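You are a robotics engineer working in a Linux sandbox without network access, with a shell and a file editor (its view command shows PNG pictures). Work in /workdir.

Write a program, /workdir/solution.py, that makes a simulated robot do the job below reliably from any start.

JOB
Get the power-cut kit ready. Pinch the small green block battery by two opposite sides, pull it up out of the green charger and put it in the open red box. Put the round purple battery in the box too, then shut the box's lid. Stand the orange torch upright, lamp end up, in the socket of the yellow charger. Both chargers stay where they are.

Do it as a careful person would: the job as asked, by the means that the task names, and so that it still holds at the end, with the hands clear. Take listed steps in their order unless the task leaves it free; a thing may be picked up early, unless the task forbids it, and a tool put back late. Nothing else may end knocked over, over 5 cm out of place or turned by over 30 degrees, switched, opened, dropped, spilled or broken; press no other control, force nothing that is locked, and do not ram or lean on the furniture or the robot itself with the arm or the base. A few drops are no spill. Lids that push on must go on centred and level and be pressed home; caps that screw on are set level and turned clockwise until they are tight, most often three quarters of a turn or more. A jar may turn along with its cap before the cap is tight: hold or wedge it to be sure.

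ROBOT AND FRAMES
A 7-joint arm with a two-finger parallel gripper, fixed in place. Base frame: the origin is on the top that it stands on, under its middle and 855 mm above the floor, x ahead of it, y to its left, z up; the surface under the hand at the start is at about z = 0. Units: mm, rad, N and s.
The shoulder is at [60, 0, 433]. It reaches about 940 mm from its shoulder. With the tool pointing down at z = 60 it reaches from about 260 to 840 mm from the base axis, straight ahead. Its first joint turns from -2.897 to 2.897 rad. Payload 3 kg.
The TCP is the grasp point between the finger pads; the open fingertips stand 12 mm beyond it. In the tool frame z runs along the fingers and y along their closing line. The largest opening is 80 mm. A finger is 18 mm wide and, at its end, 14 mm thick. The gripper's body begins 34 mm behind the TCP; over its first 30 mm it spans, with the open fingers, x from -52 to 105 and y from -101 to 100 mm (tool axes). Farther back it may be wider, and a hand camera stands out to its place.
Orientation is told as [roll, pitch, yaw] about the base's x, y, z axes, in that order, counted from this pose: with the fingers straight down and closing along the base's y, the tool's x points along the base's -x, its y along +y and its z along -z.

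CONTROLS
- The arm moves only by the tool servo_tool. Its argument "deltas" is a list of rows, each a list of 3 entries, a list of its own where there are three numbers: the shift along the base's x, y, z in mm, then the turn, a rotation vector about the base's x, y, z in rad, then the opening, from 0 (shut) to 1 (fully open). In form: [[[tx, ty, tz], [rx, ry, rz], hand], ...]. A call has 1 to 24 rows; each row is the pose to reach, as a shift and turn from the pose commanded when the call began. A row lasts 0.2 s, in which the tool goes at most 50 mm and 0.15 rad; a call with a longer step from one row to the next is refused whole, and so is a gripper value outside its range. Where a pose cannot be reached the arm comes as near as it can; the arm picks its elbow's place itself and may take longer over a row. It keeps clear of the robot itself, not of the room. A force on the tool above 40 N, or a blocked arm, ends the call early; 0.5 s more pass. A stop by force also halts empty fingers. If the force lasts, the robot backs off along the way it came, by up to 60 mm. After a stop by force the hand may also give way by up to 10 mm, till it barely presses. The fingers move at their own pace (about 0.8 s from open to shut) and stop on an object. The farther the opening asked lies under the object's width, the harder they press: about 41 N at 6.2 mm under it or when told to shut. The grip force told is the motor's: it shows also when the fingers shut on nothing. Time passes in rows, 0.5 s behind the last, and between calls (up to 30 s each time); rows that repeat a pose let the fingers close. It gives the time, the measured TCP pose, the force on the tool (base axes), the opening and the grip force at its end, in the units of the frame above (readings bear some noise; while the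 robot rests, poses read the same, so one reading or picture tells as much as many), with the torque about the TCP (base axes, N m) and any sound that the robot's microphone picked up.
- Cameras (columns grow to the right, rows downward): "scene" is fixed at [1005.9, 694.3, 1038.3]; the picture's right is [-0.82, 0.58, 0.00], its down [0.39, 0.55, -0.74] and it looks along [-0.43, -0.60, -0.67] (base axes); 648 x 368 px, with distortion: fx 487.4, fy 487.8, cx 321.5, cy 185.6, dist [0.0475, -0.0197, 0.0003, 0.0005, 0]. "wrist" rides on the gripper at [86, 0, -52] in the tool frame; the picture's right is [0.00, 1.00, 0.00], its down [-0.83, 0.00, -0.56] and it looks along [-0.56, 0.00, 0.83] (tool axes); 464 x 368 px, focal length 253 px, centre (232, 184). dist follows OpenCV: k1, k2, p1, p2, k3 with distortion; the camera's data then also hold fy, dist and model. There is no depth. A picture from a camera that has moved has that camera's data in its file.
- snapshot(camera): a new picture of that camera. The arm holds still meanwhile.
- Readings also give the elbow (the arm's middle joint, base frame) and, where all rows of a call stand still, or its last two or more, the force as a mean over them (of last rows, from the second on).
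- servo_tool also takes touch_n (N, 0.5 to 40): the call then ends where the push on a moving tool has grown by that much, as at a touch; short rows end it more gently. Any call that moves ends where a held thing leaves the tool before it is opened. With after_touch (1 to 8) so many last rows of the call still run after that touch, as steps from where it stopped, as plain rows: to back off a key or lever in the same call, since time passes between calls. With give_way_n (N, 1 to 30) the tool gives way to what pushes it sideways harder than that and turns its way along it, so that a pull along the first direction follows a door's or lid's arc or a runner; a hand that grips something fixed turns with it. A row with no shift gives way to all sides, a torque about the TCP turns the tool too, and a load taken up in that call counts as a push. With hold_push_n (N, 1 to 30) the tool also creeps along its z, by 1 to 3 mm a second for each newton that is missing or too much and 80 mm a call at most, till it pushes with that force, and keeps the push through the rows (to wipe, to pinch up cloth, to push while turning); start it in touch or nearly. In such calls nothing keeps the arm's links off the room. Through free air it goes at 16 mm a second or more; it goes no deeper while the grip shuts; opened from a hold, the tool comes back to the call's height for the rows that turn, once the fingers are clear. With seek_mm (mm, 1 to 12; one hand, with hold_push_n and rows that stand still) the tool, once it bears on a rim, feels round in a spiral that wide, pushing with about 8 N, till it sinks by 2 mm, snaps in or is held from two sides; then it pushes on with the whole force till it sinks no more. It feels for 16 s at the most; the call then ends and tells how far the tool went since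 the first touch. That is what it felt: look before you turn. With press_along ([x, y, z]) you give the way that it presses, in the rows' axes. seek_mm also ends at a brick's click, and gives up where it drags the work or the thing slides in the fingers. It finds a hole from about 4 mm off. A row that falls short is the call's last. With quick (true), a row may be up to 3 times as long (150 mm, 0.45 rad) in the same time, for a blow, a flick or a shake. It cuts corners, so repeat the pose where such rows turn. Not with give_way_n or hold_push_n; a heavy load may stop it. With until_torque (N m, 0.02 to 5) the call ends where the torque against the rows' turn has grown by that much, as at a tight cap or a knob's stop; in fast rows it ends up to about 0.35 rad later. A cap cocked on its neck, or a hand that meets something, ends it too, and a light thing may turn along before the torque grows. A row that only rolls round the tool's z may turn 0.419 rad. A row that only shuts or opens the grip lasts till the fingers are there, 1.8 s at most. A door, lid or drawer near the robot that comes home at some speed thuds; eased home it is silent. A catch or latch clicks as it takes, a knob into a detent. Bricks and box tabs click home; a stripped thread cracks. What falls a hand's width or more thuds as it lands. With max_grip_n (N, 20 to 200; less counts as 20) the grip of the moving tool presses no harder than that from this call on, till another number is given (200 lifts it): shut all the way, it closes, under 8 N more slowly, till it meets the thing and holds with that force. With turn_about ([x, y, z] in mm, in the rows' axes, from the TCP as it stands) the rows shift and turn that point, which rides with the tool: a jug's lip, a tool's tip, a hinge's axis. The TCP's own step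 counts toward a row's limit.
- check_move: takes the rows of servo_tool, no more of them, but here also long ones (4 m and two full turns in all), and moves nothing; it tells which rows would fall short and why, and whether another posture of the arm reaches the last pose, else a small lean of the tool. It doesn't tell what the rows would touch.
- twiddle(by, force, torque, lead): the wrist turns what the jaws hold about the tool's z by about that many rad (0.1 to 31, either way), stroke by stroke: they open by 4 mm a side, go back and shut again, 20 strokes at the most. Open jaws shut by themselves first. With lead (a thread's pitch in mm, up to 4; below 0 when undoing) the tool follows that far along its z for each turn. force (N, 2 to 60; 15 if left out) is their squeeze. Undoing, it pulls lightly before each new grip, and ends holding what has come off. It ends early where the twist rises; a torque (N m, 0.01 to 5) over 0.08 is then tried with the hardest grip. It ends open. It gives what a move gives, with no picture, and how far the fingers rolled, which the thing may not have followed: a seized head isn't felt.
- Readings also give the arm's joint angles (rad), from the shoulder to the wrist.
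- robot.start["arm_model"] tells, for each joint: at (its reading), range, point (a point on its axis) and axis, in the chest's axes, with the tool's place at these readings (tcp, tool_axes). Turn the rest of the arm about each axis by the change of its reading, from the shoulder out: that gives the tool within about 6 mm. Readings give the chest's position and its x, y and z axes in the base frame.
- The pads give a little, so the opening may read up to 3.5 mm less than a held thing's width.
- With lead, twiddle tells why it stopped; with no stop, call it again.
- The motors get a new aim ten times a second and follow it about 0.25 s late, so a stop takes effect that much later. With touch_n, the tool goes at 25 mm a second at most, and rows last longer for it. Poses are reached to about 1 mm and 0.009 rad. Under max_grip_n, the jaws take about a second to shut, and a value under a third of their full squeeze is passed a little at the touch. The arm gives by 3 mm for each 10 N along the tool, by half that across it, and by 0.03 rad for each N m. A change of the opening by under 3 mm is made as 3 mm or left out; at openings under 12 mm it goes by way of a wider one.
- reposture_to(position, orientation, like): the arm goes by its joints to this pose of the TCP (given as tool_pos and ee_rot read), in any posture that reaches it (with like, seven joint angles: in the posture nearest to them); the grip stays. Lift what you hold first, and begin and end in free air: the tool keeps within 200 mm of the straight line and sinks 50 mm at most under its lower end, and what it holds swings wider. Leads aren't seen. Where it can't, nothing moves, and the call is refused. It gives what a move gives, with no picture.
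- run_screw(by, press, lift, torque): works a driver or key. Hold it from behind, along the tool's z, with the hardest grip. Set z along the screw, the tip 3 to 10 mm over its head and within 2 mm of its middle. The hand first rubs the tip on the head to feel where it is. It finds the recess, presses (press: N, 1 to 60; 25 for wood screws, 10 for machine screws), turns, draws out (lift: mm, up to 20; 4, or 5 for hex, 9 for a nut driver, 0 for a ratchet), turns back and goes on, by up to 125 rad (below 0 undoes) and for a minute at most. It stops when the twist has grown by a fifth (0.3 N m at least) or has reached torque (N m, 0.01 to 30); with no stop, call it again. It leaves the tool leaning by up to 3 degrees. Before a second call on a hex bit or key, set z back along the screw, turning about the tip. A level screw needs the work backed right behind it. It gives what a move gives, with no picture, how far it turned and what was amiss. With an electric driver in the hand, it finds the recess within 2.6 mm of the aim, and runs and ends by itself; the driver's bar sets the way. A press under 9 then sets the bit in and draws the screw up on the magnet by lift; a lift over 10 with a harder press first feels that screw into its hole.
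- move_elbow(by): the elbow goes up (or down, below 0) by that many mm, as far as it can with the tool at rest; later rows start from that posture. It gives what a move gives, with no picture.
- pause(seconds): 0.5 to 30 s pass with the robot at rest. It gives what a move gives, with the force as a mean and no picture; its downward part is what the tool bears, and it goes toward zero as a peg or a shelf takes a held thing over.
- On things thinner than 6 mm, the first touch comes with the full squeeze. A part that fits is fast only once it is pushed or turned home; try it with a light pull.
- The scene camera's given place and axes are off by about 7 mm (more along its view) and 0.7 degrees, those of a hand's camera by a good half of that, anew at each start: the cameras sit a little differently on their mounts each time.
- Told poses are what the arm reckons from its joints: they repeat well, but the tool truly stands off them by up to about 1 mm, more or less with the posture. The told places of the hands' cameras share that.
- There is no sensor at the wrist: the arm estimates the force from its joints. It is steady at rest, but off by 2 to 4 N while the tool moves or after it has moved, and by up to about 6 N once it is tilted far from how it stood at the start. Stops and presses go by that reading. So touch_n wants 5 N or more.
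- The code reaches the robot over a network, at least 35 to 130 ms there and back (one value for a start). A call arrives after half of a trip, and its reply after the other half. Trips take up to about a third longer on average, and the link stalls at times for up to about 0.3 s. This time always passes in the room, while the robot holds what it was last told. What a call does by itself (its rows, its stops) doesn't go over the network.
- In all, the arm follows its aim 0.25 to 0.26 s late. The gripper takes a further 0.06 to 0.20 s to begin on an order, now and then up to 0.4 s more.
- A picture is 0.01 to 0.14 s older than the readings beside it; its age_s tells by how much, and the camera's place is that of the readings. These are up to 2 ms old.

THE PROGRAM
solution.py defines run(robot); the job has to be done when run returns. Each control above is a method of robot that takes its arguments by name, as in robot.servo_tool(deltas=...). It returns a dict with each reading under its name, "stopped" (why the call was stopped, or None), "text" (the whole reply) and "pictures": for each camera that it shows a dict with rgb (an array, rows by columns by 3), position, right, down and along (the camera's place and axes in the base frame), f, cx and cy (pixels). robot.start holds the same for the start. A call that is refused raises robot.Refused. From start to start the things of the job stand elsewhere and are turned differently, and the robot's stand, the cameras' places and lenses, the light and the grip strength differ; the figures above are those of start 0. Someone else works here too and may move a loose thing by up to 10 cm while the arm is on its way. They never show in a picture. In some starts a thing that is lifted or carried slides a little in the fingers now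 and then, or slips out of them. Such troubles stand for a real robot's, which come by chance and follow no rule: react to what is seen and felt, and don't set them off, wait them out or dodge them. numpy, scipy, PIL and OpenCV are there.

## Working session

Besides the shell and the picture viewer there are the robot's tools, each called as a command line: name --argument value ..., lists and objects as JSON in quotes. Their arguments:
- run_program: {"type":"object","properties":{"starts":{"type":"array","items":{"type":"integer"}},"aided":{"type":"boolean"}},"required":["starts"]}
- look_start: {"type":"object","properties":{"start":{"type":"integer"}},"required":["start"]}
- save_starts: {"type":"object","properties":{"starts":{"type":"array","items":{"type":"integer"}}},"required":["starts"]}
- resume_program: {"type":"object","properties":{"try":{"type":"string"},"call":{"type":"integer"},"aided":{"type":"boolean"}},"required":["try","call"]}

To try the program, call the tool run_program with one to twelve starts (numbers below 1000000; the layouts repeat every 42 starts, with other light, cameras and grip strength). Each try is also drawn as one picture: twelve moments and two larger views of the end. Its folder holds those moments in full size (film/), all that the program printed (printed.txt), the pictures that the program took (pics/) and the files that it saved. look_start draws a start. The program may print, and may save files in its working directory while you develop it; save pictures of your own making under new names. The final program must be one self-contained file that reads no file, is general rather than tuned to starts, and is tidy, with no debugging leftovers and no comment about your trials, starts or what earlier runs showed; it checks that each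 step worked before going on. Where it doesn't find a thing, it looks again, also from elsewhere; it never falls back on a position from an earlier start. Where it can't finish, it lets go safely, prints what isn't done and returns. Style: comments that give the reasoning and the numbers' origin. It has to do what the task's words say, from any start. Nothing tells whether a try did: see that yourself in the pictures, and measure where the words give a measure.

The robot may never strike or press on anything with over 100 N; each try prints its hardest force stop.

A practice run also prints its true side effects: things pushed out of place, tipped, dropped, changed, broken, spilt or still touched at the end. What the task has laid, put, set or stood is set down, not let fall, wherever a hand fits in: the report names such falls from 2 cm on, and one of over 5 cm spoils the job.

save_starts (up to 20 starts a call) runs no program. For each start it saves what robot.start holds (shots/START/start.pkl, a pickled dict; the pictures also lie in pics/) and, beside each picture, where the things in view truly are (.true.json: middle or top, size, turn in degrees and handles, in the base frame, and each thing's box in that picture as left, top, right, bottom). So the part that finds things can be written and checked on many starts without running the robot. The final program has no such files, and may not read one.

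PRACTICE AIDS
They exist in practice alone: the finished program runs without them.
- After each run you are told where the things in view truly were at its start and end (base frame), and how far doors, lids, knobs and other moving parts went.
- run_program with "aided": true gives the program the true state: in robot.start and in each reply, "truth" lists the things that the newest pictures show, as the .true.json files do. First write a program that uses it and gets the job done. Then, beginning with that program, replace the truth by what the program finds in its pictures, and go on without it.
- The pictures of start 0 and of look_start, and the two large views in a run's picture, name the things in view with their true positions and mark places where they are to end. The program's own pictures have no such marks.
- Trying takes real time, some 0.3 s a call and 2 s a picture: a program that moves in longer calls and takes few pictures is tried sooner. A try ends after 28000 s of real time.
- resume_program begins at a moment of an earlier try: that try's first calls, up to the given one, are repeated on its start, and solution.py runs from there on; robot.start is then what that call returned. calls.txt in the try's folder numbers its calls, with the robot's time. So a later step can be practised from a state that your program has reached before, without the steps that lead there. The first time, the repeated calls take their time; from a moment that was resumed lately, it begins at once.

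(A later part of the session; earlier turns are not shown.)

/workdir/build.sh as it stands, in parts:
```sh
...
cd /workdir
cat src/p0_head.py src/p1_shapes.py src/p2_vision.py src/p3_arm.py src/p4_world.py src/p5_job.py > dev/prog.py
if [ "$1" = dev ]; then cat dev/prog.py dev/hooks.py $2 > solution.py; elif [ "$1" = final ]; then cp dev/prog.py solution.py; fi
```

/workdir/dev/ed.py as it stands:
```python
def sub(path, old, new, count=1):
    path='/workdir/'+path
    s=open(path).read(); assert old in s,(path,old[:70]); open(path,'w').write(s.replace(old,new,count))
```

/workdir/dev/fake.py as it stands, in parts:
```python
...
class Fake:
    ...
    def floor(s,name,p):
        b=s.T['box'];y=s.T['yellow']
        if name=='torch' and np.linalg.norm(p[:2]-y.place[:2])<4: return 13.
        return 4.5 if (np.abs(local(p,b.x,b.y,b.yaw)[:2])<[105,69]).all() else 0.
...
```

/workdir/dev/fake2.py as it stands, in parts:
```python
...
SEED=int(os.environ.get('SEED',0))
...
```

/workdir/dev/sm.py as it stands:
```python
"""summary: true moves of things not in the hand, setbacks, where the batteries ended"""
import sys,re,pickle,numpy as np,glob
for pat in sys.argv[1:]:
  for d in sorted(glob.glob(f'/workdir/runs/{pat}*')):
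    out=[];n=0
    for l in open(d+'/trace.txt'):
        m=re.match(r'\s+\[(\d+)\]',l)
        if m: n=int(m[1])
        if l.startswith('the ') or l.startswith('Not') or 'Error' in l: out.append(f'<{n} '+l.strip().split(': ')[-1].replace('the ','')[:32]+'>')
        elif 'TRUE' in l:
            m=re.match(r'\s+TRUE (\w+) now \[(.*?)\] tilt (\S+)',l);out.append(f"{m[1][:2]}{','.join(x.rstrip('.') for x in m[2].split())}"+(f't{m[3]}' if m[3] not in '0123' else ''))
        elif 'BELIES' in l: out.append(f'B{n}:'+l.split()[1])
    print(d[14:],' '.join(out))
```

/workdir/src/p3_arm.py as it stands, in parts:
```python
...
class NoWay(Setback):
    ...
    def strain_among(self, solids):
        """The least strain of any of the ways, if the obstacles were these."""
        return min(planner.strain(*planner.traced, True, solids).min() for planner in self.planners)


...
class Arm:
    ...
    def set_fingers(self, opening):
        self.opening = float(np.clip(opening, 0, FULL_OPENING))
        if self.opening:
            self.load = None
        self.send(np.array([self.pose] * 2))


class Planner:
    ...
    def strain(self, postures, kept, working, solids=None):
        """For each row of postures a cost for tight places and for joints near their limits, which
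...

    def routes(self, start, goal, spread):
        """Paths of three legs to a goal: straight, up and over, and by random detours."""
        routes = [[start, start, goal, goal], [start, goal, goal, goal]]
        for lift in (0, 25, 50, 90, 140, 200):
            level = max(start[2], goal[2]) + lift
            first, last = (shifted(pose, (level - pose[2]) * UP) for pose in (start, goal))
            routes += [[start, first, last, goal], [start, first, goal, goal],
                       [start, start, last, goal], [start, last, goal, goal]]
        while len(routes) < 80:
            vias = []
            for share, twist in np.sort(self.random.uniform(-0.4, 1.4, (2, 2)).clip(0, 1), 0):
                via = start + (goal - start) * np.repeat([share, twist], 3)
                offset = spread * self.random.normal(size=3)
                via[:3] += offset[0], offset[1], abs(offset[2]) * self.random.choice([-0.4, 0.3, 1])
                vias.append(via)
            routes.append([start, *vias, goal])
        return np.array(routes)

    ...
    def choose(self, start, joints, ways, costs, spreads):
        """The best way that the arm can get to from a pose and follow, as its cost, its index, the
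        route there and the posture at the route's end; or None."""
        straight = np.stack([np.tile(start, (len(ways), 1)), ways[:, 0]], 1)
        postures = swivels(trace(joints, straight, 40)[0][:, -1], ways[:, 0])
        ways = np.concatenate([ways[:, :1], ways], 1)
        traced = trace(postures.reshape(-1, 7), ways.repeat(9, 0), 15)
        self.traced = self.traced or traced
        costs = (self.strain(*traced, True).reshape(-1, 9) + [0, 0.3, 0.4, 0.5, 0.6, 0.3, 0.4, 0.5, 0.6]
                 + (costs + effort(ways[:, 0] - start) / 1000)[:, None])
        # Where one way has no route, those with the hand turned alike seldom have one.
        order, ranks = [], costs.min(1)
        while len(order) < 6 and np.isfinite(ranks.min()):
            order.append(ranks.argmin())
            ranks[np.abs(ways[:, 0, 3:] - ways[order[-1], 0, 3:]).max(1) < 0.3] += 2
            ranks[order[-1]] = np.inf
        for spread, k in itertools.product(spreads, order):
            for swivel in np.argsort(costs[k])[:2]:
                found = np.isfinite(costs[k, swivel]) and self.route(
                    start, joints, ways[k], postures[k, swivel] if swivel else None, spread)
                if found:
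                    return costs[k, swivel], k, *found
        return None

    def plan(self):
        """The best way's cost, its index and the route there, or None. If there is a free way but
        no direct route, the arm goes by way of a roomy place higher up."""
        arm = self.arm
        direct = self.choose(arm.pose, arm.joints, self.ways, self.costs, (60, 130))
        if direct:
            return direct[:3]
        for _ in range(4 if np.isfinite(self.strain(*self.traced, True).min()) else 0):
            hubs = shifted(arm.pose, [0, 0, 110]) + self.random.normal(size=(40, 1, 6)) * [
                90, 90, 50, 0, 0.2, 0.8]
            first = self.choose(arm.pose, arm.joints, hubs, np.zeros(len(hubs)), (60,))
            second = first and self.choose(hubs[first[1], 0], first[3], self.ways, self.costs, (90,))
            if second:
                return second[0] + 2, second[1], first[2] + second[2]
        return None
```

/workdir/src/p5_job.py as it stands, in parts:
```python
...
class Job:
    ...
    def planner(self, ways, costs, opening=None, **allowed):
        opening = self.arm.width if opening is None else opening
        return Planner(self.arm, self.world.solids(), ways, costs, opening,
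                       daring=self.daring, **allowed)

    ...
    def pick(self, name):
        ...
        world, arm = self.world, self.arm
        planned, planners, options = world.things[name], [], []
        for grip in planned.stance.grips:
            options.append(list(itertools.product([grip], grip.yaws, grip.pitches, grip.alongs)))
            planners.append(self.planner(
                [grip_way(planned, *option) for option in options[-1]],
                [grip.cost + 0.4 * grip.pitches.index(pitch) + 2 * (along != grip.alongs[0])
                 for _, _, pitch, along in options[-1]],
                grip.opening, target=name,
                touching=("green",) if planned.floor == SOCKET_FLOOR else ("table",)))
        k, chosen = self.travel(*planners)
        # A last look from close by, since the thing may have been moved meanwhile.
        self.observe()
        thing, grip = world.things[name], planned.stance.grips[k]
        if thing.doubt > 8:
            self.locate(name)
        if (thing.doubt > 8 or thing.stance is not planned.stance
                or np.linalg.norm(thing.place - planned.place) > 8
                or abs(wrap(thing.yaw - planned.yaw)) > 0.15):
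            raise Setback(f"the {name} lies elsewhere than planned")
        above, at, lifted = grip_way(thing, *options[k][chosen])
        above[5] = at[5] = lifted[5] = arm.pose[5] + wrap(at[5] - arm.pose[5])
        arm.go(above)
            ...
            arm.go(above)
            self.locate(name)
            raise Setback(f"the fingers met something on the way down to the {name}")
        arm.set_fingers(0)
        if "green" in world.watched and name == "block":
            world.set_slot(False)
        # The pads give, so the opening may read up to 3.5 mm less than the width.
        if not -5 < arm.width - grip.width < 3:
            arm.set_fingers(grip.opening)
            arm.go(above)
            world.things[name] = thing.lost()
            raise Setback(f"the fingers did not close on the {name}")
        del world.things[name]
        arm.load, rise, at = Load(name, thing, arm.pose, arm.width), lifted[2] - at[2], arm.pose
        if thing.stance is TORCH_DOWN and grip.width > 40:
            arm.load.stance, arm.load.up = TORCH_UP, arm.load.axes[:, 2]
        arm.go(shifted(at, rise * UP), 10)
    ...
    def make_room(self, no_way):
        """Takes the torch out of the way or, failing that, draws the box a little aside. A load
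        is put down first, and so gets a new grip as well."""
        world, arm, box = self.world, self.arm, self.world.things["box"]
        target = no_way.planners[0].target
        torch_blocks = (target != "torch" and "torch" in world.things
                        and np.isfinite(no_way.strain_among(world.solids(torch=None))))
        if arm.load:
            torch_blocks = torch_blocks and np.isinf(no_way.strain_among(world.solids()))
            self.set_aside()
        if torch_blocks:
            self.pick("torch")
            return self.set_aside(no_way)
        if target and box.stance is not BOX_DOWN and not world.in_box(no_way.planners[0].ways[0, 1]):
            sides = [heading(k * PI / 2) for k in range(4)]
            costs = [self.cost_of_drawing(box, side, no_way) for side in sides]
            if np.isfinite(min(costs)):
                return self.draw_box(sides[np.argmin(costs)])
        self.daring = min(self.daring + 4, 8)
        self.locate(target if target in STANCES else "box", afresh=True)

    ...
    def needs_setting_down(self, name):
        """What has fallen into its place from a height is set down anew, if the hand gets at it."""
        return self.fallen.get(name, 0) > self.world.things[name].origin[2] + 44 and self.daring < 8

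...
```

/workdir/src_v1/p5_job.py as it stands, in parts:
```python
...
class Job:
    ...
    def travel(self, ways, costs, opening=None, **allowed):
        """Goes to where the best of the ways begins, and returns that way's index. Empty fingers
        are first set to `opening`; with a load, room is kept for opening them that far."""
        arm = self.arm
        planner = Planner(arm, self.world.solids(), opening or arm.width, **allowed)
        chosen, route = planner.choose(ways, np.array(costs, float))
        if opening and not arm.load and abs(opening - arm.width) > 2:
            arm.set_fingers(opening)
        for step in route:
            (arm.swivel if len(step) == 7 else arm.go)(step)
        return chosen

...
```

```bash
cd /workdir/dev && python - <<'E'
from ed import sub
sub('src/p3_arm.py','''        return min(planner.strain(*planner.traced, True, solids).min() for planner in self.planners)''',
'''        return min(planner.way_strain(*planner.traced, solids).min() for planner in self.planners)''')
sub('src/p3_arm.py','''    def routes(self, start, goal, spread):''','''    def way_strain(self, postures, kept, solids=None):
        """The same for ways, which have to begin clear of everything."""
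        clear = np.isfinite(self.strain(postures[:, :1], kept, False, solids))
        return self.strain(postures, clear, True, solids)

    def routes(self, start, goal, spread):''')
sub('src/p3_arm.py','''        costs = (self.strain(*traced, True).reshape(-1, 9) + [0, 0.3, 0.4, 0.5, 0.6, 0.3, 0.4, 0.5, 0.6]
''','''        costs = (self.way_strain(*traced).reshape(-1, 9) + ([0] + 2 * [0.3, 0.4, 0.5, 0.6])
''')
sub('src/p3_arm.py','np.isfinite(self.strain(*self.traced, True).min())','np.isfinite(self.way_strain(*self.traced).min())')
sub('src/p5_job.py','''                grip.opening, target=name,''','''                grip.opening - self.daring, target=name,''')
sub('src/p5_job.py','''        thing, grip = world.things[name], planned.stance.grips[k]
''','''        thing, grip, opening = world.things[name], planned.stance.grips[k], planners[k].opening
''')
sub('src/p5_job.py','arm.set_fingers(grip.opening)','arm.set_fingers(opening)',2)
sub('src/p5_job.py','min(self.daring + 4, 8)','min(self.daring + 4, 12)')
sub('src/p5_job.py','and self.daring < 8','and self.daring < 12')
E
cd .. && ./build.sh dev && cd dev && (W=330 timeout 3000 sh fall.sh fake2.py > fall.out 2>&1 &) ; sleep 1
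```

```text
(no output)
```

run_program --starts '[18,19,20,21,22,23,24,25]' --aided true

```text
start 18: the program ran to its end; ended at 241 s after 161 calls; force stops 1, the hardest at 40 N; side effects: none; picture: runs/015_start18/film.png
truly, at the start (base frame, mm): charged spare battery middle [550.0, -220.0, 38.0], turned 180.0 degrees; lunch box middle [405.0, 66.0, 22.0], turned -151.0 degrees; torch battery middle [613.0, -14.0, 16.0], turned -158.0 degrees; second lunch box lid middle [459.0, -32.0, 110.0], turned to 105.0 degrees (shut 0.0, open 105.0); orange torch middle [807.0, 22.0, 86.0], turned 123.0 degrees; torch charger cradle top [790.0, -220.0, 13.0], turned 180.0 degrees; spares cabinet tape drawer middle [406.0, -293.0, 375.0], slid to 0.0 (shut 0.0, open 120.0); spares cabinet hooks drawer middle [406.0, -293.0, 443.0], slid to 0.0 (shut 0.0, open 120.0); spares cabinet bulbs drawer middle [519.0, -293.0, 375.0], slid to 0.0 (shut 0.0, open 120.0); spares cabinet plugs drawer middle [519.0, -293.0, 443.0], slid to 0.0 (shut 0.0, open 120.0); spares cabinet washers drawer middle [293.0, -293.0, 375.0], slid to 0.0 (shut 0.0, open 120.0)
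truly, at the end (base frame, mm): lunch box middle [405.0, 65.0, 22.0], turned -151.0 degrees; second lunch box lid middle [404.0, 68.0, 67.0], turned to -0.0 degrees (shut 0.0, open 105.0); orange torch middle [790.0, -220.0, 99.0], turned 94.0 degrees; torch charger cradle top [790.0, -220.0, 13.0], turned 180.0 degrees; spares cabinet tape drawer middle [406.0, -293.0, 375.0], slid to 0.0 (shut 0.0, open 120.0); spares cabinet bulbs drawer middle [519.0, -293.0, 375.0], slid to 0.0 (shut 0.0, open 120.0); spares cabinet hooks drawer middle [406.0, -293.0, 443.0], slid to 0.0 (shut 0.0, open 120.0); spares cabinet plugs drawer middle [519.0, -293.0, 443.0], slid to 0.0 (shut 0.0, open 120.0); battery charger middle [550.0, -203.0, 17.0], turned 180.0 degrees; spares cabinet washers drawer middle [293.0, -293.0, 375.0], slid to 0.0 (shut 0.0, open 120.0); spares cabinet found keys drawer middle [293.0, -293.0, 443.0], slid to 0.0 (shut 0.0, open 120.0)
truly, parts that move: second lunch box lid turns from 0 (shut) to 105 (open) degrees: 105 at the start, -0 to 105 on the way, -0 at the end; spares cabinet tape drawer slides from 0 (shut) to 120 (open) mm: 0 at the start, 0 to 0 on the way, 0 at the end; spares cabinet hooks drawer slides from 0 (shut) to 120 (open) mm: 0 at the start, 0 to 0 on the way, 0 at the end; spares cabinet bulbs drawer slides from 0 (shut) to 120 (open) mm: 0 at the start, 0 to 0 on the way, 0 at the end; spares cabinet plugs drawer slides from 0 (shut) to 120 (open) mm: 0 at the start, 0 to 0 on the way, 0 at the end; spares cabinet washers drawer slides from 0 (shut) to 120 (open) mm: 0 at the start, 0 to 0 on the way, 0 at the end; spares cabinet odd bits drawer slides from 0 (shut) to 120 (open) mm: 0 at the start, 0 to 0 on the way, 0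 at the end; spares cabinet to mend drawer slides from 0 (shut) to 120 (open) mm: 0 at the start, 0 to 0 on the way, 0 at the end
the torch in its charger: the torch has slipped out of the fingers
the torch in its charger: the torch has slipped out of the fingers
Done.
cpu 25

start 19: the program ran to its end; ended at 177 s after 111 calls; force stops 0; side effects: none; picture: runs/015_start19/film.png
truly, at the start (base frame, mm): charged spare battery middle [550.0, -220.0, 38.0], turned 180.0 degrees; lunch box middle [432.0, 66.0, 22.0], turned 30.0 degrees; torch battery middle [697.0, -59.0, 16.0], turned 8.0 degrees; second lunch box lid middle [375.0, 162.0, 110.0], turned to 105.0 degrees (shut 0.0, open 105.0); orange torch middle [812.0, -61.0, 86.0], turned 137.0 degrees; torch charger cradle top [790.0, -220.0, 13.0], turned 180.0 degrees; spares cabinet bulbs drawer middle [519.0, -293.0, 375.0], slid to 0.0 (shut 0.0, open 120.0); spares cabinet tape drawer middle [406.0, -293.0, 375.0], slid to 0.0 (shut 0.0, open 120.0); spares cabinet plugs drawer middle [519.0, -293.0, 443.0], slid to 0.0 (shut 0.0, open 120.0); spares cabinet hooks drawer middle [406.0, -293.0, 443.0], slid to 0.0 (shut 0.0, open 120.0); spares cabinet glides drawer middle [519.0, -293.0, 511.0], slid to 0.0 (shut 0.0, open 120.0); spares cabinet knobs drawer middle [406.0, -293.0, 511.0], slid to -0.0 (shut 0.0, open 120.0); spares cabinet washers drawer middle [293.0, -293.0, 375.0], slid to 0.0 (shut 0.0, open 120.0); spares cabinet found keys drawer middle [293.0, -293.0, 443.0], slid to 0.0 (shut 0.0, open 120.0); spares cabinet pen cells drawer middle [519.0, -293.0, 579.0], slid to 0.0 (shut 0.0, open 120.0); spares cabinet torch cells drawer middle [406.0,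 -293.0, 579.0], slid to 0.0 (shut 0.0, open 120.0)
truly, at the end (base frame, mm): lunch box middle [432.0, 66.0, 22.0], turned 30.0 degrees; second lunch box lid middle [434.0, 63.0, 67.0], turned to -0.0 degrees (shut 0.0, open 105.0); orange torch middle [790.0, -221.0, 99.0], turned 137.0 degrees; spares cabinet tape drawer middle [406.0, -293.0, 375.0], slid to 0.0 (shut 0.0, open 120.0); spares cabinet bulbs drawer middle [519.0, -293.0, 375.0], slid to 0.0 (shut 0.0, open 120.0); spares cabinet hooks drawer middle [406.0, -293.0, 443.0], slid to 0.0 (shut 0.0, open 120.0); spares cabinet plugs drawer middle [519.0, -293.0, 443.0], slid to 0.0 (shut 0.0, open 120.0); spares cabinet washers drawer middle [293.0, -293.0, 375.0], slid to 0.0 (shut 0.0, open 120.0); battery charger middle [550.0, -203.0, 17.0], turned -180.0 degrees; spares cabinet found keys drawer middle [293.0, -293.0, 443.0], slid to 0.0 (shut 0.0, open 120.0); spares cabinet knobs drawer middle [406.0, -293.0, 511.0], slid to -0.0 (shut 0.0, open 120.0); spares cabinet glides drawer middle [519.0, -293.0, 511.0], slid to 0.0 (shut 0.0, open 120.0); spares cabinet valve caps drawer middle [293.0, -293.0, 511.0], slid to 0.0 (shut 0.0, open 120.0); spares cabinet odd bits drawer middle [180.0, -293.0, 375.0], slid to 0.0 (shut 0.0, open 120.0); spares cabinet torch cells drawer middle [406.0, -293.0, 579.0], slid to 0.0 (shut 0.0, open 120.0); spares cabinet pen cells drawer middle [519.0, -293.0, 579.0], slid to 0.0 (shut 0.0, open 120.0)
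truly, parts that move: second lunch box lid turns from 0 (shut) to 105 (open) degrees: 105 at the start, -0 to 105 on the way, -0 at the end; spares cabinet bulbs drawer slides from 0 (shut) to 120 (open) mm: 0 at the start, 0 to 0 on the way, 0 at the end; spares cabinet tape drawer slides from 0 (shut) to 120 (open) mm: 0 at the start, 0 to 0 on the way, 0 at the end; spares cabinet plugs drawer slides from 0 (shut) to 120 (open) mm: 0 at the start, 0 to 0 on the way, 0 at the end; spares cabinet hooks drawer slides from 0 (shut) to 120 (open) mm: 0 at the start, 0 to 0 on the way, 0 at the end; spares cabinet glides drawer slides from 0 (shut) to 120 (open) mm: 0 at the start, 0 to 0 on the way, 0 at the end; spares cabinet knobs drawer slides from 0 (shut) to 120 (open) mm: -0 at the start, -0 to -0 on the way, -0 at the end; spares cabinet washers drawer slides from 0 (shut) to 120 (open) mm: 0 at the start, 0 to 0 on the way, 0 at the end
Done.
cpu 14

start 20: the program ran to its end; ended at 189 s after 118 calls; force stops 1, the hardest at 40 N; side effects: none; picture: runs/015_start20/film.png
truly, at the start (base frame, mm): charged spare battery middle [550.0, -170.0, 38.0], turned 180.0 degrees; lunch box middle [438.0, 98.0, 22.0], turned 162.0 degrees; torch battery middle [587.0, -42.0, 16.0], turned 63.0 degrees; second lunch box lid middle [403.0, -8.0, 110.0], turned to 105.0 degrees (shut 0.0, open 105.0); orange torch middle [834.0, -6.0, 86.0], turned -162.0 degrees; torch charger cradle top [790.0, -170.0, 13.0], turned 180.0 degrees; spares cabinet hooks drawer middle [406.0, -243.0, 443.0], slid to 0.0 (shut 0.0, open 120.0); spares cabinet tape drawer middle [406.0, -243.0, 375.0], slid to 0.0 (shut 0.0, open 120.0); spares cabinet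 plugs drawer middle [519.0, -243.0, 443.0], slid to 0.0 (shut 0.0, open 120.0); spares cabinet bulbs drawer middle [519.0, -243.0, 375.0], slid to 0.0 (shut 0.0, open 120.0); spares cabinet found keys drawer middle [293.0, -243.0, 443.0], slid to 0.0 (shut 0.0, open 120.0); spares cabinet washers drawer middle [293.0, -243.0, 375.0], slid to 0.0 (shut 0.0, open 120.0); spares cabinet glides drawer middle [519.0, -243.0, 511.0], slid to 0.0 (shut 0.0, open 120.0)
truly, at the end (base frame, mm): lunch box middle [438.0, 98.0, 22.0], turned 162.0 degrees; second lunch box lid middle [439.0, 100.0, 67.0], turned to -0.0 degrees (shut 0.0, open 105.0); orange torch middle [790.0, -171.0, 99.0], turned -132.0 degrees; torch charger cradle top [790.0, -170.0, 13.0], turned 180.0 degrees; spares cabinet bulbs drawer middle [519.0, -243.0, 375.0], slid to 0.0 (shut 0.0, open 120.0); spares cabinet plugs drawer middle [519.0, -243.0, 443.0], slid to 0.0 (shut 0.0, open 120.0); spares cabinet hooks drawer middle [406.0, -243.0, 443.0], slid to 0.0 (shut 0.0, open 120.0); battery charger middle [550.0, -153.0, 17.0], turned 180.0 degrees; spares cabinet glides drawer middle [519.0, -243.0, 511.0], slid to 0.0 (shut 0.0, open 120.0); spares cabinet found keys drawer middle [293.0, -243.0, 443.0], slid to 0.0 (shut 0.0, open 120.0); battery charger plug middle [470.0, -338.0, 125.0], turned 180.0 degrees; spares cabinet odd bits drawer middle [180.0, -243.0, 375.0], slid to 0.0 (shut 0.0, open 120.0); battery charger cord middle [498.0, -282.0, 22.0]
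truly, parts that move: second lunch box lid turns from 0 (shut) to 105 (open) degrees: 105 at the start, -0 to 105 on the way, -0 at the end; spares cabinet hooks drawer slides from 0 (shut) to 120 (open) mm: 0 at the start, 0 to 0 on the way, 0 at the end; spares cabinet tape drawer slides from 0 (shut) to 120 (open) mm: 0 at the start, 0 to 0 on the way, 0 at the end; spares cabinet plugs drawer slides from 0 (shut) to 120 (open) mm: 0 at the start, 0 to 0 on the way, 0 at the end; spares cabinet bulbs drawer slides from 0 (shut) to 120 (open) mm: 0 at the start, 0 to 0 on the way, 0 at the end; spares cabinet found keys drawer slides from 0 (shut) to 120 (open) mm: 0 at the start, 0 to 0 on the way, 0 at the end; spares cabinet washers drawer slides from 0 (shut) to 120 (open) mm: 0 at the start, 0 to 0 on the way, 0 at the end; spares cabinet glides drawer slides from 0 (shut) to 120 (open) mm: 0 at the start, 0 to 0 on the way, 0 at the end
Done.
cpu 15

start 21: the program ran to its end; ended at 265 s after 208 calls; force stops 1, the hardest at 40 N; side effects: torch on the floor; picture: runs/015_start21/film.png
truly, at the start (base frame, mm): charged spare battery middle [550.0, -220.0, 38.0], turned 180.0 degrees; lunch box middle [459.0, -7.0, 22.0], turned 81.0 degrees; torch battery middle [772.0, -39.0, 16.0], turned 145.0 degrees; second lunch box lid middle [348.0, 10.0, 110.0], turned to 105.0 degrees (shut 0.0, open 105.0); orange torch middle [736.0, 70.0, 86.0], turned -96.0 degrees; torch charger cradle top [790.0, -220.0, 13.0], turned 180.0 degrees
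truly, at the end (base frame, mm): lunch box middle [459.0, -7.0, 22.0], turned 81.0 degrees; second lunch box lid middle [462.0, -7.0, 67.0], turned to -0.0 degrees (shut 0.0, open 105.0); torch charger cradle top [790.0, -220.0, 13.0], turned 180.0 degrees; torch charger plug middle [710.0, -388.0, 125.0], turned 180.0 degrees; spares cabinet bulbs drawer middle [519.0, -293.0, 375.0], slid to 0.0 (shut 0.0, open 120.0); torch charger cord middle [737.0, -335.0, 22.0]; battery charger plug middle [470.0, -388.0, 125.0], turned 180.0 degrees; spares cabinet plugs drawer middle [519.0, -293.0, 443.0], slid to 0.0 (shut 0.0, open 120.0); torch charger middle [790.0, -203.0, 17.0], turned 180.0 degrees; battery charger middle [550.0, -203.0, 17.0], turned 180.0 degrees; battery charger cord middle [498.0, -332.0, 22.0]; spares cabinet tape drawer middle [406.0, -293.0, 375.0], slid to 0.0 (shut 0.0, open 120.0); spares cabinet glides drawer middle [519.0, -293.0, 511.0], slid to 0.0 (shut 0.0, open 120.0); spares cabinet hooks drawer middle [406.0, -293.0, 443.0], slid to 0.0 (shut 0.0, open 120.0); spares cabinet pen cells drawer middle [519.0, -293.0, 579.0], slid to 0.0 (shut 0.0, open 120.0); spares cabinet knobs drawer middle [406.0, -293.0, 511.0], slid to -0.0 (shut 0.0, open 120.0)
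truly, parts that move: second lunch box lid turns from 0 (shut) to 105 (open) degrees: 105 at the start, -0 to 105 on the way, -0 at the end; spares cabinet bulbs drawer slides from 0 (shut) to 120 (open) mm: 0 at the start, 0 to 0 on the way, 0 at the end; spares cabinet tape drawer slides from 0 (shut) to 120 (open) mm: 0 at the start, 0 to 0 on the way, 0 at the end; spares cabinet plugs drawer slides from 0 (shut) to 120 (open) mm: 0 at the start, 0 to 0 on the way, 0 at the end; spares cabinet hooks drawer slides from 0 (shut) to 120 (open) mm: 0 at the start, 0 to 0 on the way, 0 at the end; spares cabinet glides drawer slides from 0 (shut) to 120 (open) mm: 0 at the start, 0 to 0 on the way, 0 at the end; spares cabinet washers drawer slides from 0 (shut) to 120 (open) mm: 0 at the start, 0 to 0 on the way, 0 at the end; water softener salt lid turns from 0 (shut) to 88 (open) degrees: -0 at the start, -0 to -0 on the way, -0 at the end
the torch in its charger: the torch has slid in the fingers
the torch in its charger: the torch has slipped out of the fingers
the torch in its charger: the arm finds no free way
the torch in its charger: the torch is nowhere to be seen
the torch in its charger: the torch is nowhere to be seen
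the torch in its charger: the torch is nowhere to be seen
Not done: the torch in its charger, the hand clear
cpu 29

start 22: the program ran to its end; ended at 249 s after 156 calls; force stops 0; side effects: none; picture: runs/015_start22/film.png
truly, at the start (base frame, mm): charged spare battery middle [550.0, -220.0, 38.0], turned 180.0 degrees; lunch box middle [438.0, -28.0, 22.0], turned -174.0 degrees; torch battery middle [634.0, -115.0, 16.0], turned -73.0 degrees; second lunch box lid middle [449.0, -139.0, 110.0], turned to 105.0 degrees (shut 0.0, open 105.0); orange torch middle [805.0, -41.0, 86.0], turned 106.0 degrees; torch charger cradle top [790.0, -220.0, 13.0], turned 180.0 degrees
truly, at the end (base frame, mm): lunch box middle [438.0, -28.0, 22.0], turned -174.0 degrees; second lunch box lid middle [438.0, -25.0, 67.0], turned to -0.0 degrees (shut 0.0, open 105.0); orange torch middle [791.0, -218.0, 99.0], turned 76.0 degrees; torch charger cradle top [790.0, -220.0, 13.0], turned -180.0 degrees; spares cabinet bulbs drawer middle [519.0, -293.0, 375.0], slid to 0.0 (shut 0.0, open 120.0); spares cabinet plugs drawer middle [519.0, -293.0, 443.0], slid to 0.0 (shut 0.0, open 120.0); spares cabinet washers drawer middle [293.0, -293.0, 375.0], slid to 0.0 (shut 0.0, open 120.0); battery charger middle [550.0, -203.0, 17.0], turned 180.0 degrees; spares cabinet glides drawer middle [519.0, -293.0, 511.0], slid to 0.0 (shut 0.0, open 120.0); battery charger plug middle [470.0, -388.0, 125.0], turned 180.0 degrees; battery charger cord middle [498.0, -332.0, 22.0]; torch charger plug middle [710.0, -388.0, 125.0], turned 180.0 degrees; torch charger middle [790.0, -202.0, 17.0], turned -180.0 degrees
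truly, parts that move: second lunch box lid turns from 0 (shut) to 105 (open) degrees: 105 at the start, -0 to 105 on the way, -0 at the end; spares cabinet bulbs drawer slides from 0 (shut) to 120 (open) mm: 0 at the start, 0 to 0 on the way, 0 at the end; spares cabinet plugs drawer slides from 0 (shut) to 120 (open) mm: 0 at the start, 0 to 0 on the way, 0 at the end; spares cabinet tape drawer slides from 0 (shut) to 120 (open) mm: 0 at the start, 0 to 0 on the way, 0 at the end; spares cabinet hooks drawer slides from 0 (shut) to 120 (open) mm: 0 at the start, 0 to 0 on the way, 0 at the end; spares cabinet glides drawer slides from 0 (shut) to 120 (open) mm: 0 at the start, 0 to 0 on the way, 0 at the end; spares cabinet knobs drawer slides from 0 (shut) to 120 (open) mm: -0 at the start, -0 to -0 on the way, -0 at the end; spares cabinet washers drawer slides from 0 (shut) to 120 (open) mm: 0 at the start, 0 to 0 on the way, 0 at the end
the round battery in the box: the cell met something above the box's floor
Done.
cpu 22

start 23: the program ran to its end; ended at 179 s after 112 calls; force stops 0; side effects: none; picture: runs/015_start23/film.png
truly, at the start (base frame, mm): charged spare battery middle [550.0, -220.0, 38.0], turned -180.0 degrees; lunch box middle [417.0, 28.0, 22.0], turned -49.0 degrees; torch battery middle [665.0, -42.0, 16.0], turned 136.0 degrees; second lunch box lid middle [501.0, 102.0, 110.0], turned to 105.0 degrees (shut 0.0, open 105.0); orange torch middle [795.0, 94.0, 86.0], turned -179.0 degrees; torch charger cradle top [790.0, -220.0, 13.0], turned -180.0 degrees; spares cabinet bulbs drawer middle [520.0, -293.0, 375.0], slid to 0.0 (shut 0.0, open 120.0); spares cabinet plugs drawer middle [520.0, -293.0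, 443.0], slid to 0.0 (shut 0.0, open 120.0); spares cabinet hooks drawer middle [407.0, -293.0, 443.0], slid to 0.0 (shut 0.0, open 120.0); battery charger middle [550.0, -203.0, 17.0], turned -180.0 degrees; spares cabinet glides drawer middle [520.0, -293.0, 511.0], slid to 0.0 (shut 0.0, open 120.0); spares cabinet washers drawer middle [294.0, -293.0, 375.0], slid to 0.0 (shut 0.0, open 120.0)
truly, at the end (base frame, mm): lunch box middle [417.0, 28.0, 22.0], turned -49.0 degrees; second lunch box lid middle [415.0, 26.0, 67.0], turned to -0.0 degrees (shut 0.0, open 105.0); orange torch middle [791.0, -218.0, 99.0], turned 121.0 degrees; torch charger cradle top [790.0, -220.0, 13.0], turned -180.0 degrees; spares cabinet tape drawer middle [407.0, -293.0, 375.0], slid to 0.0 (shut 0.0, open 120.0); spares cabinet hooks drawer middle [407.0, -293.0, 443.0], slid to 0.0 (shut 0.0, open 120.0); spares cabinet plugs drawer middle [520.0, -293.0, 443.0], slid to 0.0 (shut 0.0, open 120.0); spares cabinet washers drawer middle [294.0, -293.0, 375.0], slid to 0.0 (shut 0.0, open 120.0); battery charger middle [550.0, -203.0, 17.0], turned -180.0 degrees; spares cabinet found keys drawer middle [294.0, -293.0, 443.0], slid to 0.0 (shut 0.0, open 120.0); spares cabinet knobs drawer middle [407.0, -293.0, 511.0], slid to -0.0 (shut 0.0, open 120.0); spares cabinet glides drawer middle [520.0, -293.0, 511.0], slid to 0.0 (shut 0.0, open 120.0); spares cabinet valve caps drawer middle [294.0, -293.0, 511.0], slid to 0.0 (shut 0.0, open 120.0); spares cabinet odd bits drawer middle [181.0, -293.0, 375.0], slid to 0.0 (shut 0.0, open 120.0); spares cabinet torch cells drawer middle [407.0, -293.0, 579.0], slid to 0.0 (shut 0.0, open 120.0); spares cabinet pen cells drawer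 middle [520.0, -293.0, 579.0], slid to 0.0 (shut 0.0, open 120.0)
truly, parts that move: second lunch box lid turns from 0 (shut) to 105 (open) degrees: 105 at the start, -0 to 105 on the way, -0 at the end; spares cabinet bulbs drawer slides from 0 (shut) to 120 (open) mm: 0 at the start, 0 to 0 on the way, 0 at the end; spares cabinet plugs drawer slides from 0 (shut) to 120 (open) mm: 0 at the start, 0 to 0 on the way, 0 at the end; spares cabinet hooks drawer slides from 0 (shut) to 120 (open) mm: 0 at the start, 0 to 0 on the way, 0 at the end; spares cabinet glides drawer slides from 0 (shut) to 120 (open) mm: 0 at the start, 0 to 0 on the way, 0 at the end; spares cabinet washers drawer slides from 0 (shut) to 120 (open) mm: 0 at the start, 0 to 0 on the way, 0 at the end; spares cabinet tape drawer slides from 0 (shut) to 120 (open) mm: 0 at the start, 0 to 0 on the way, 0 at the end; spares cabinet knobs drawer slides from 0 (shut) to 120 (open) mm: -0 at the start, -0 to -0 on the way, -0 at the end
Done.
cpu 17

start 24: the program ran to its end; ended at 174 s after 116 calls; force stops 0; side effects: none; picture: runs/015_start24/film.png
truly, at the start (base frame, mm): charged spare battery middle [600.0, -170.0, 38.0], turned 180.0 degrees; lunch box middle [502.0, 125.0, 22.0], turned 164.0 degrees; torch battery middle [689.0, -31.0, 16.0], turned 91.0 degrees; second lunch box lid middle [471.0, 17.0, 110.0], turned to 105.0 degrees (shut 0.0, open 105.0); orange torch middle [913.0, -14.0, 86.0], turned 102.0 degrees; torch charger cradle top [840.0, -170.0, 13.0], turned 180.0 degrees; spares cabinet tape drawer middle [456.0, -243.0, 375.0], slid to 0.0 (shut 0.0, open 120.0); spares cabinet hooks drawer middle [456.0, -243.0, 443.0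], slid to 0.0 (shut 0.0, open 120.0); spares cabinet bulbs drawer middle [569.0, -243.0, 375.0], slid to 0.0 (shut 0.0, open 120.0); spares cabinet washers drawer middle [343.0, -243.0, 375.0], slid to 0.0 (shut 0.0, open 120.0); spares cabinet plugs drawer middle [569.0, -243.0, 443.0], slid to 0.0 (shut 0.0, open 120.0); spares cabinet found keys drawer middle [343.0, -243.0, 443.0], slid to 0.0 (shut 0.0, open 120.0); spares cabinet knobs drawer middle [456.0, -243.0, 511.0], slid to -0.0 (shut 0.0, open 120.0); spares cabinet glides drawer middle [569.0, -243.0, 511.0], slid to 0.0 (shut 0.0, open 120.0); spares cabinet valve caps drawer middle [343.0, -243.0, 511.0], slid to 0.0 (shut 0.0, open 120.0); spares cabinet odd bits drawer middle [230.0, -243.0, 375.0], slid to 0.0 (shut 0.0, open 120.0)
truly, at the end (base frame, mm): lunch box middle [502.0, 125.0, 22.0], turned 164.0 degrees; second lunch box lid middle [503.0, 127.0, 67.0], turned to -0.0 degrees (shut 0.0, open 105.0); orange torch middle [842.0, -170.0, 99.0], turned 72.0 degrees; torch charger cradle top [840.0, -170.0, 13.0], turned -180.0 degrees; spares cabinet tape drawer middle [456.0, -243.0, 375.0], slid to 0.0 (shut 0.0, open 120.0); battery charger middle [600.0, -153.0, 17.0], turned 180.0 degrees; spares cabinet plugs drawer middle [569.0, -243.0, 443.0], slid to 0.0 (shut 0.0, open 120.0); spares cabinet hooks drawer middle [456.0, -243.0, 443.0], slid to 0.0 (shut 0.0, open 120.0); spares cabinet washers drawer middle [343.0, -243.0, 375.0], slid to 0.0 (shut 0.0, open 120.0); spares cabinet glides drawer middle [569.0, -243.0, 511.0], slid to 0.0 (shut 0.0, open 120.0); spares cabinet knobs drawer middle [456.0, -243.0, 511.0], slid to -0.0 (shut 0.0, open 120.0); spares cabinet found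 keys drawer middle [343.0, -243.0, 443.0], slid to 0.0 (shut 0.0, open 120.0)
truly, parts that move: second lunch box lid turns from 0 (shut) to 105 (open) degrees: 105 at the start, -0 to 105 on the way, -0 at the end; spares cabinet tape drawer slides from 0 (shut) to 120 (open) mm: 0 at the start, 0 to 0 on the way, 0 at the end; spares cabinet hooks drawer slides from 0 (shut) to 120 (open) mm: 0 at the start, 0 to 0 on the way, 0 at the end; spares cabinet bulbs drawer slides from 0 (shut) to 120 (open) mm: 0 at the start, 0 to 0 on the way, 0 at the end; spares cabinet washers drawer slides from 0 (shut) to 120 (open) mm: 0 at the start, 0 to 0 on the way, 0 at the end; spares cabinet plugs drawer slides from 0 (shut) to 120 (open) mm: 0 at the start, 0 to 0 on the way, 0 at the end; spares cabinet found keys drawer slides from 0 (shut) to 120 (open) mm: 0 at the start, 0 to 0 on the way, 0 at the end; spares cabinet knobs drawer slides from 0 (shut) to 120 (open) mm: -0 at the start, -0 to -0 on the way, -0 at the end
Done.
cpu 16

start 25: the program ran to its end; ended at 179 s after 110 calls; force stops 0; side effects: none; picture: runs/015_start25/film.png
truly, at the start (base frame, mm): charged spare battery middle [550.0, -220.0, 38.0], turned 180.0 degrees; lunch box middle [489.0, 81.0, 22.0], turned -8.0 degrees; torch battery middle [652.0, -23.0, 16.0], turned -64.0 degrees; second lunch box lid middle [504.0, 192.0, 110.0], turned to 105.0 degrees (shut 0.0, open 105.0); orange torch middle [825.0, -78.0, 86.0], turned 27.0 degrees; torch charger cradle top [790.0, -220.0, 13.0], turned 180.0 degrees
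truly, at the end (base frame, mm): lunch box middle [489.0, 81.0, 22.0], turned -8.0 degrees; second lunch box lid middle [489.0, 78.0, 67.0], turned to -0.0 degrees (shut 0.0, open 105.0); orange torch middle [793.0, -221.0, 99.0], turned -17.0 degrees; spares cabinet bulbs drawer middle [519.0, -293.0, 375.0], slid to 0.0 (shut 0.0, open 120.0); battery charger middle [550.0, -203.0, 17.0], turned 180.0 degrees; spares cabinet plugs drawer middle [519.0, -293.0, 443.0], slid to 0.0 (shut 0.0, open 120.0); spares cabinet glides drawer middle [519.0, -293.0, 511.0], slid to 0.0 (shut 0.0, open 120.0)
truly, parts that move: second lunch box lid turns from 0 (shut) to 105 (open) degrees: 105 at the start, -0 to 105 on the way, -0 at the end; spares cabinet bulbs drawer slides from 0 (shut) to 120 (open) mm: 0 at the start, 0 to 0 on the way, 0 at the end; spares cabinet plugs drawer slides from 0 (shut) to 120 (open) mm: 0 at the start, 0 to 0 on the way, 0 at the end; spares cabinet glides drawer slides from 0 (shut) to 120 (open) mm: 0 at the start, 0 to 0 on the way, 0 at the end; spares cabinet knobs drawer slides from 0 (shut) to 120 (open) mm: -0 at the start, -0 to -0 on the way, -0 at the end; spares cabinet pen cells drawer slides from 0 (shut) to 120 (open) mm: 0 at the start, 0 to 0 on the way, 0 at the end
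Done.
cpu 15
```

```bash
cd /workdir && python dev/sm.py 015; cat dev/f1.txt dev/f2.txt | grep -v " OK " | cut -c1-400; cat dev/f1.txt dev/f2.txt | wc -l
```

```text
015_start18 bl340,38,96 ce428,77,67t8 <105 torch has slipped out of fingers> to803,-70,86 to801,-73,86 <131 torch has slipped out of fingers> to802,-84,86 to790,-220,166
015_start19 bl410,35,96 ce700,-58,46t5 ce462,71,72t16 to790,-220,167
015_start20 bl466,73,97 ce409,128,75t14 ce406,129,20t18 to791,-172,167
015_start21 bl467,-38,96 ce469,24,75t14 <101 torch has slid in fingers> B114:red <116 torch has slipped out of fingers> to878,-163,24t86 to898,-154,20t94 to762,-135,-833t87 B119:orange <121 arm finds no free way> <150 torch is nowhere to be seen> <179 torch is nowhere to be seen> <208 torch is nowhere to be seen> <208 torch in its charger, hand clear>
015_start22 bl502,-11,98t14 bl506,-3,29 B60:green ce470,-18,75t14 <74 cell met something above box's f> ce745,77,36 ce434,-24,66t9 to790,-220,168
015_start23 bl429,-3,96 ce391,45,67t15 to789,-219,166
015_start24 bl472,144,98t14 bl475,153,29 ce541,130,74t14 to842,-170,166
015_start25 bl519,63,96 ce457,63,70 to789,-218,167 to793,-221,99
18 BAD 1218s 904c 336p sw65 dev22 cpu81 [('cell', 7, 89)] ['block->on edge [ 561. -103.] 38', 'block->standing [558. 115.] -91', 'cell->standing [668.  -3.] 0', 'torch->standing [776. -48.] 0', 'aside:torch', 'aside:torch', 'aside:torch', 'aside:torch', 'aside:torch', 'aside:torch', 'aside:torch', 'aside:torch', 'aside:torch', 'aside:torch', 'aside:torch', 'aside:torch', 'aside:torch', 'aside:torc
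20 BAD 283s 254c 138p sw4 dev8 cpu27  ['block->standing [651. -55.] 42', 'torch->standing [846.  37.] -0', 'torch->lying [ 834. -214.] 59'] block has slipped out of fingers | torch has slipped out of fingers | NOWAY | torch in its charger, hand clear
32 BAD 297s 253c 130p sw4 dev241 cpu33 [('unreached', 117)] ['block->standing [ 430. -127.] -120', 'block->box', 'torch->socket'] block has slipped out of fingers | torch has slipped out of fingers | torch is nowhere to be seen | torch in its charger, hand clear
33 BAD 216s 178c 86p sw6 dev12 cpu33  ['aside:torch', 'block->box', 'torch->standing [714. 103.] -0', 'cell->lying [503.  -9.] -36'] NOWAY | block has slipped out of fingers | cell has slipped out of fingers | NOWAY | in box, lid shut, torch in its charger, hand clear
42
```

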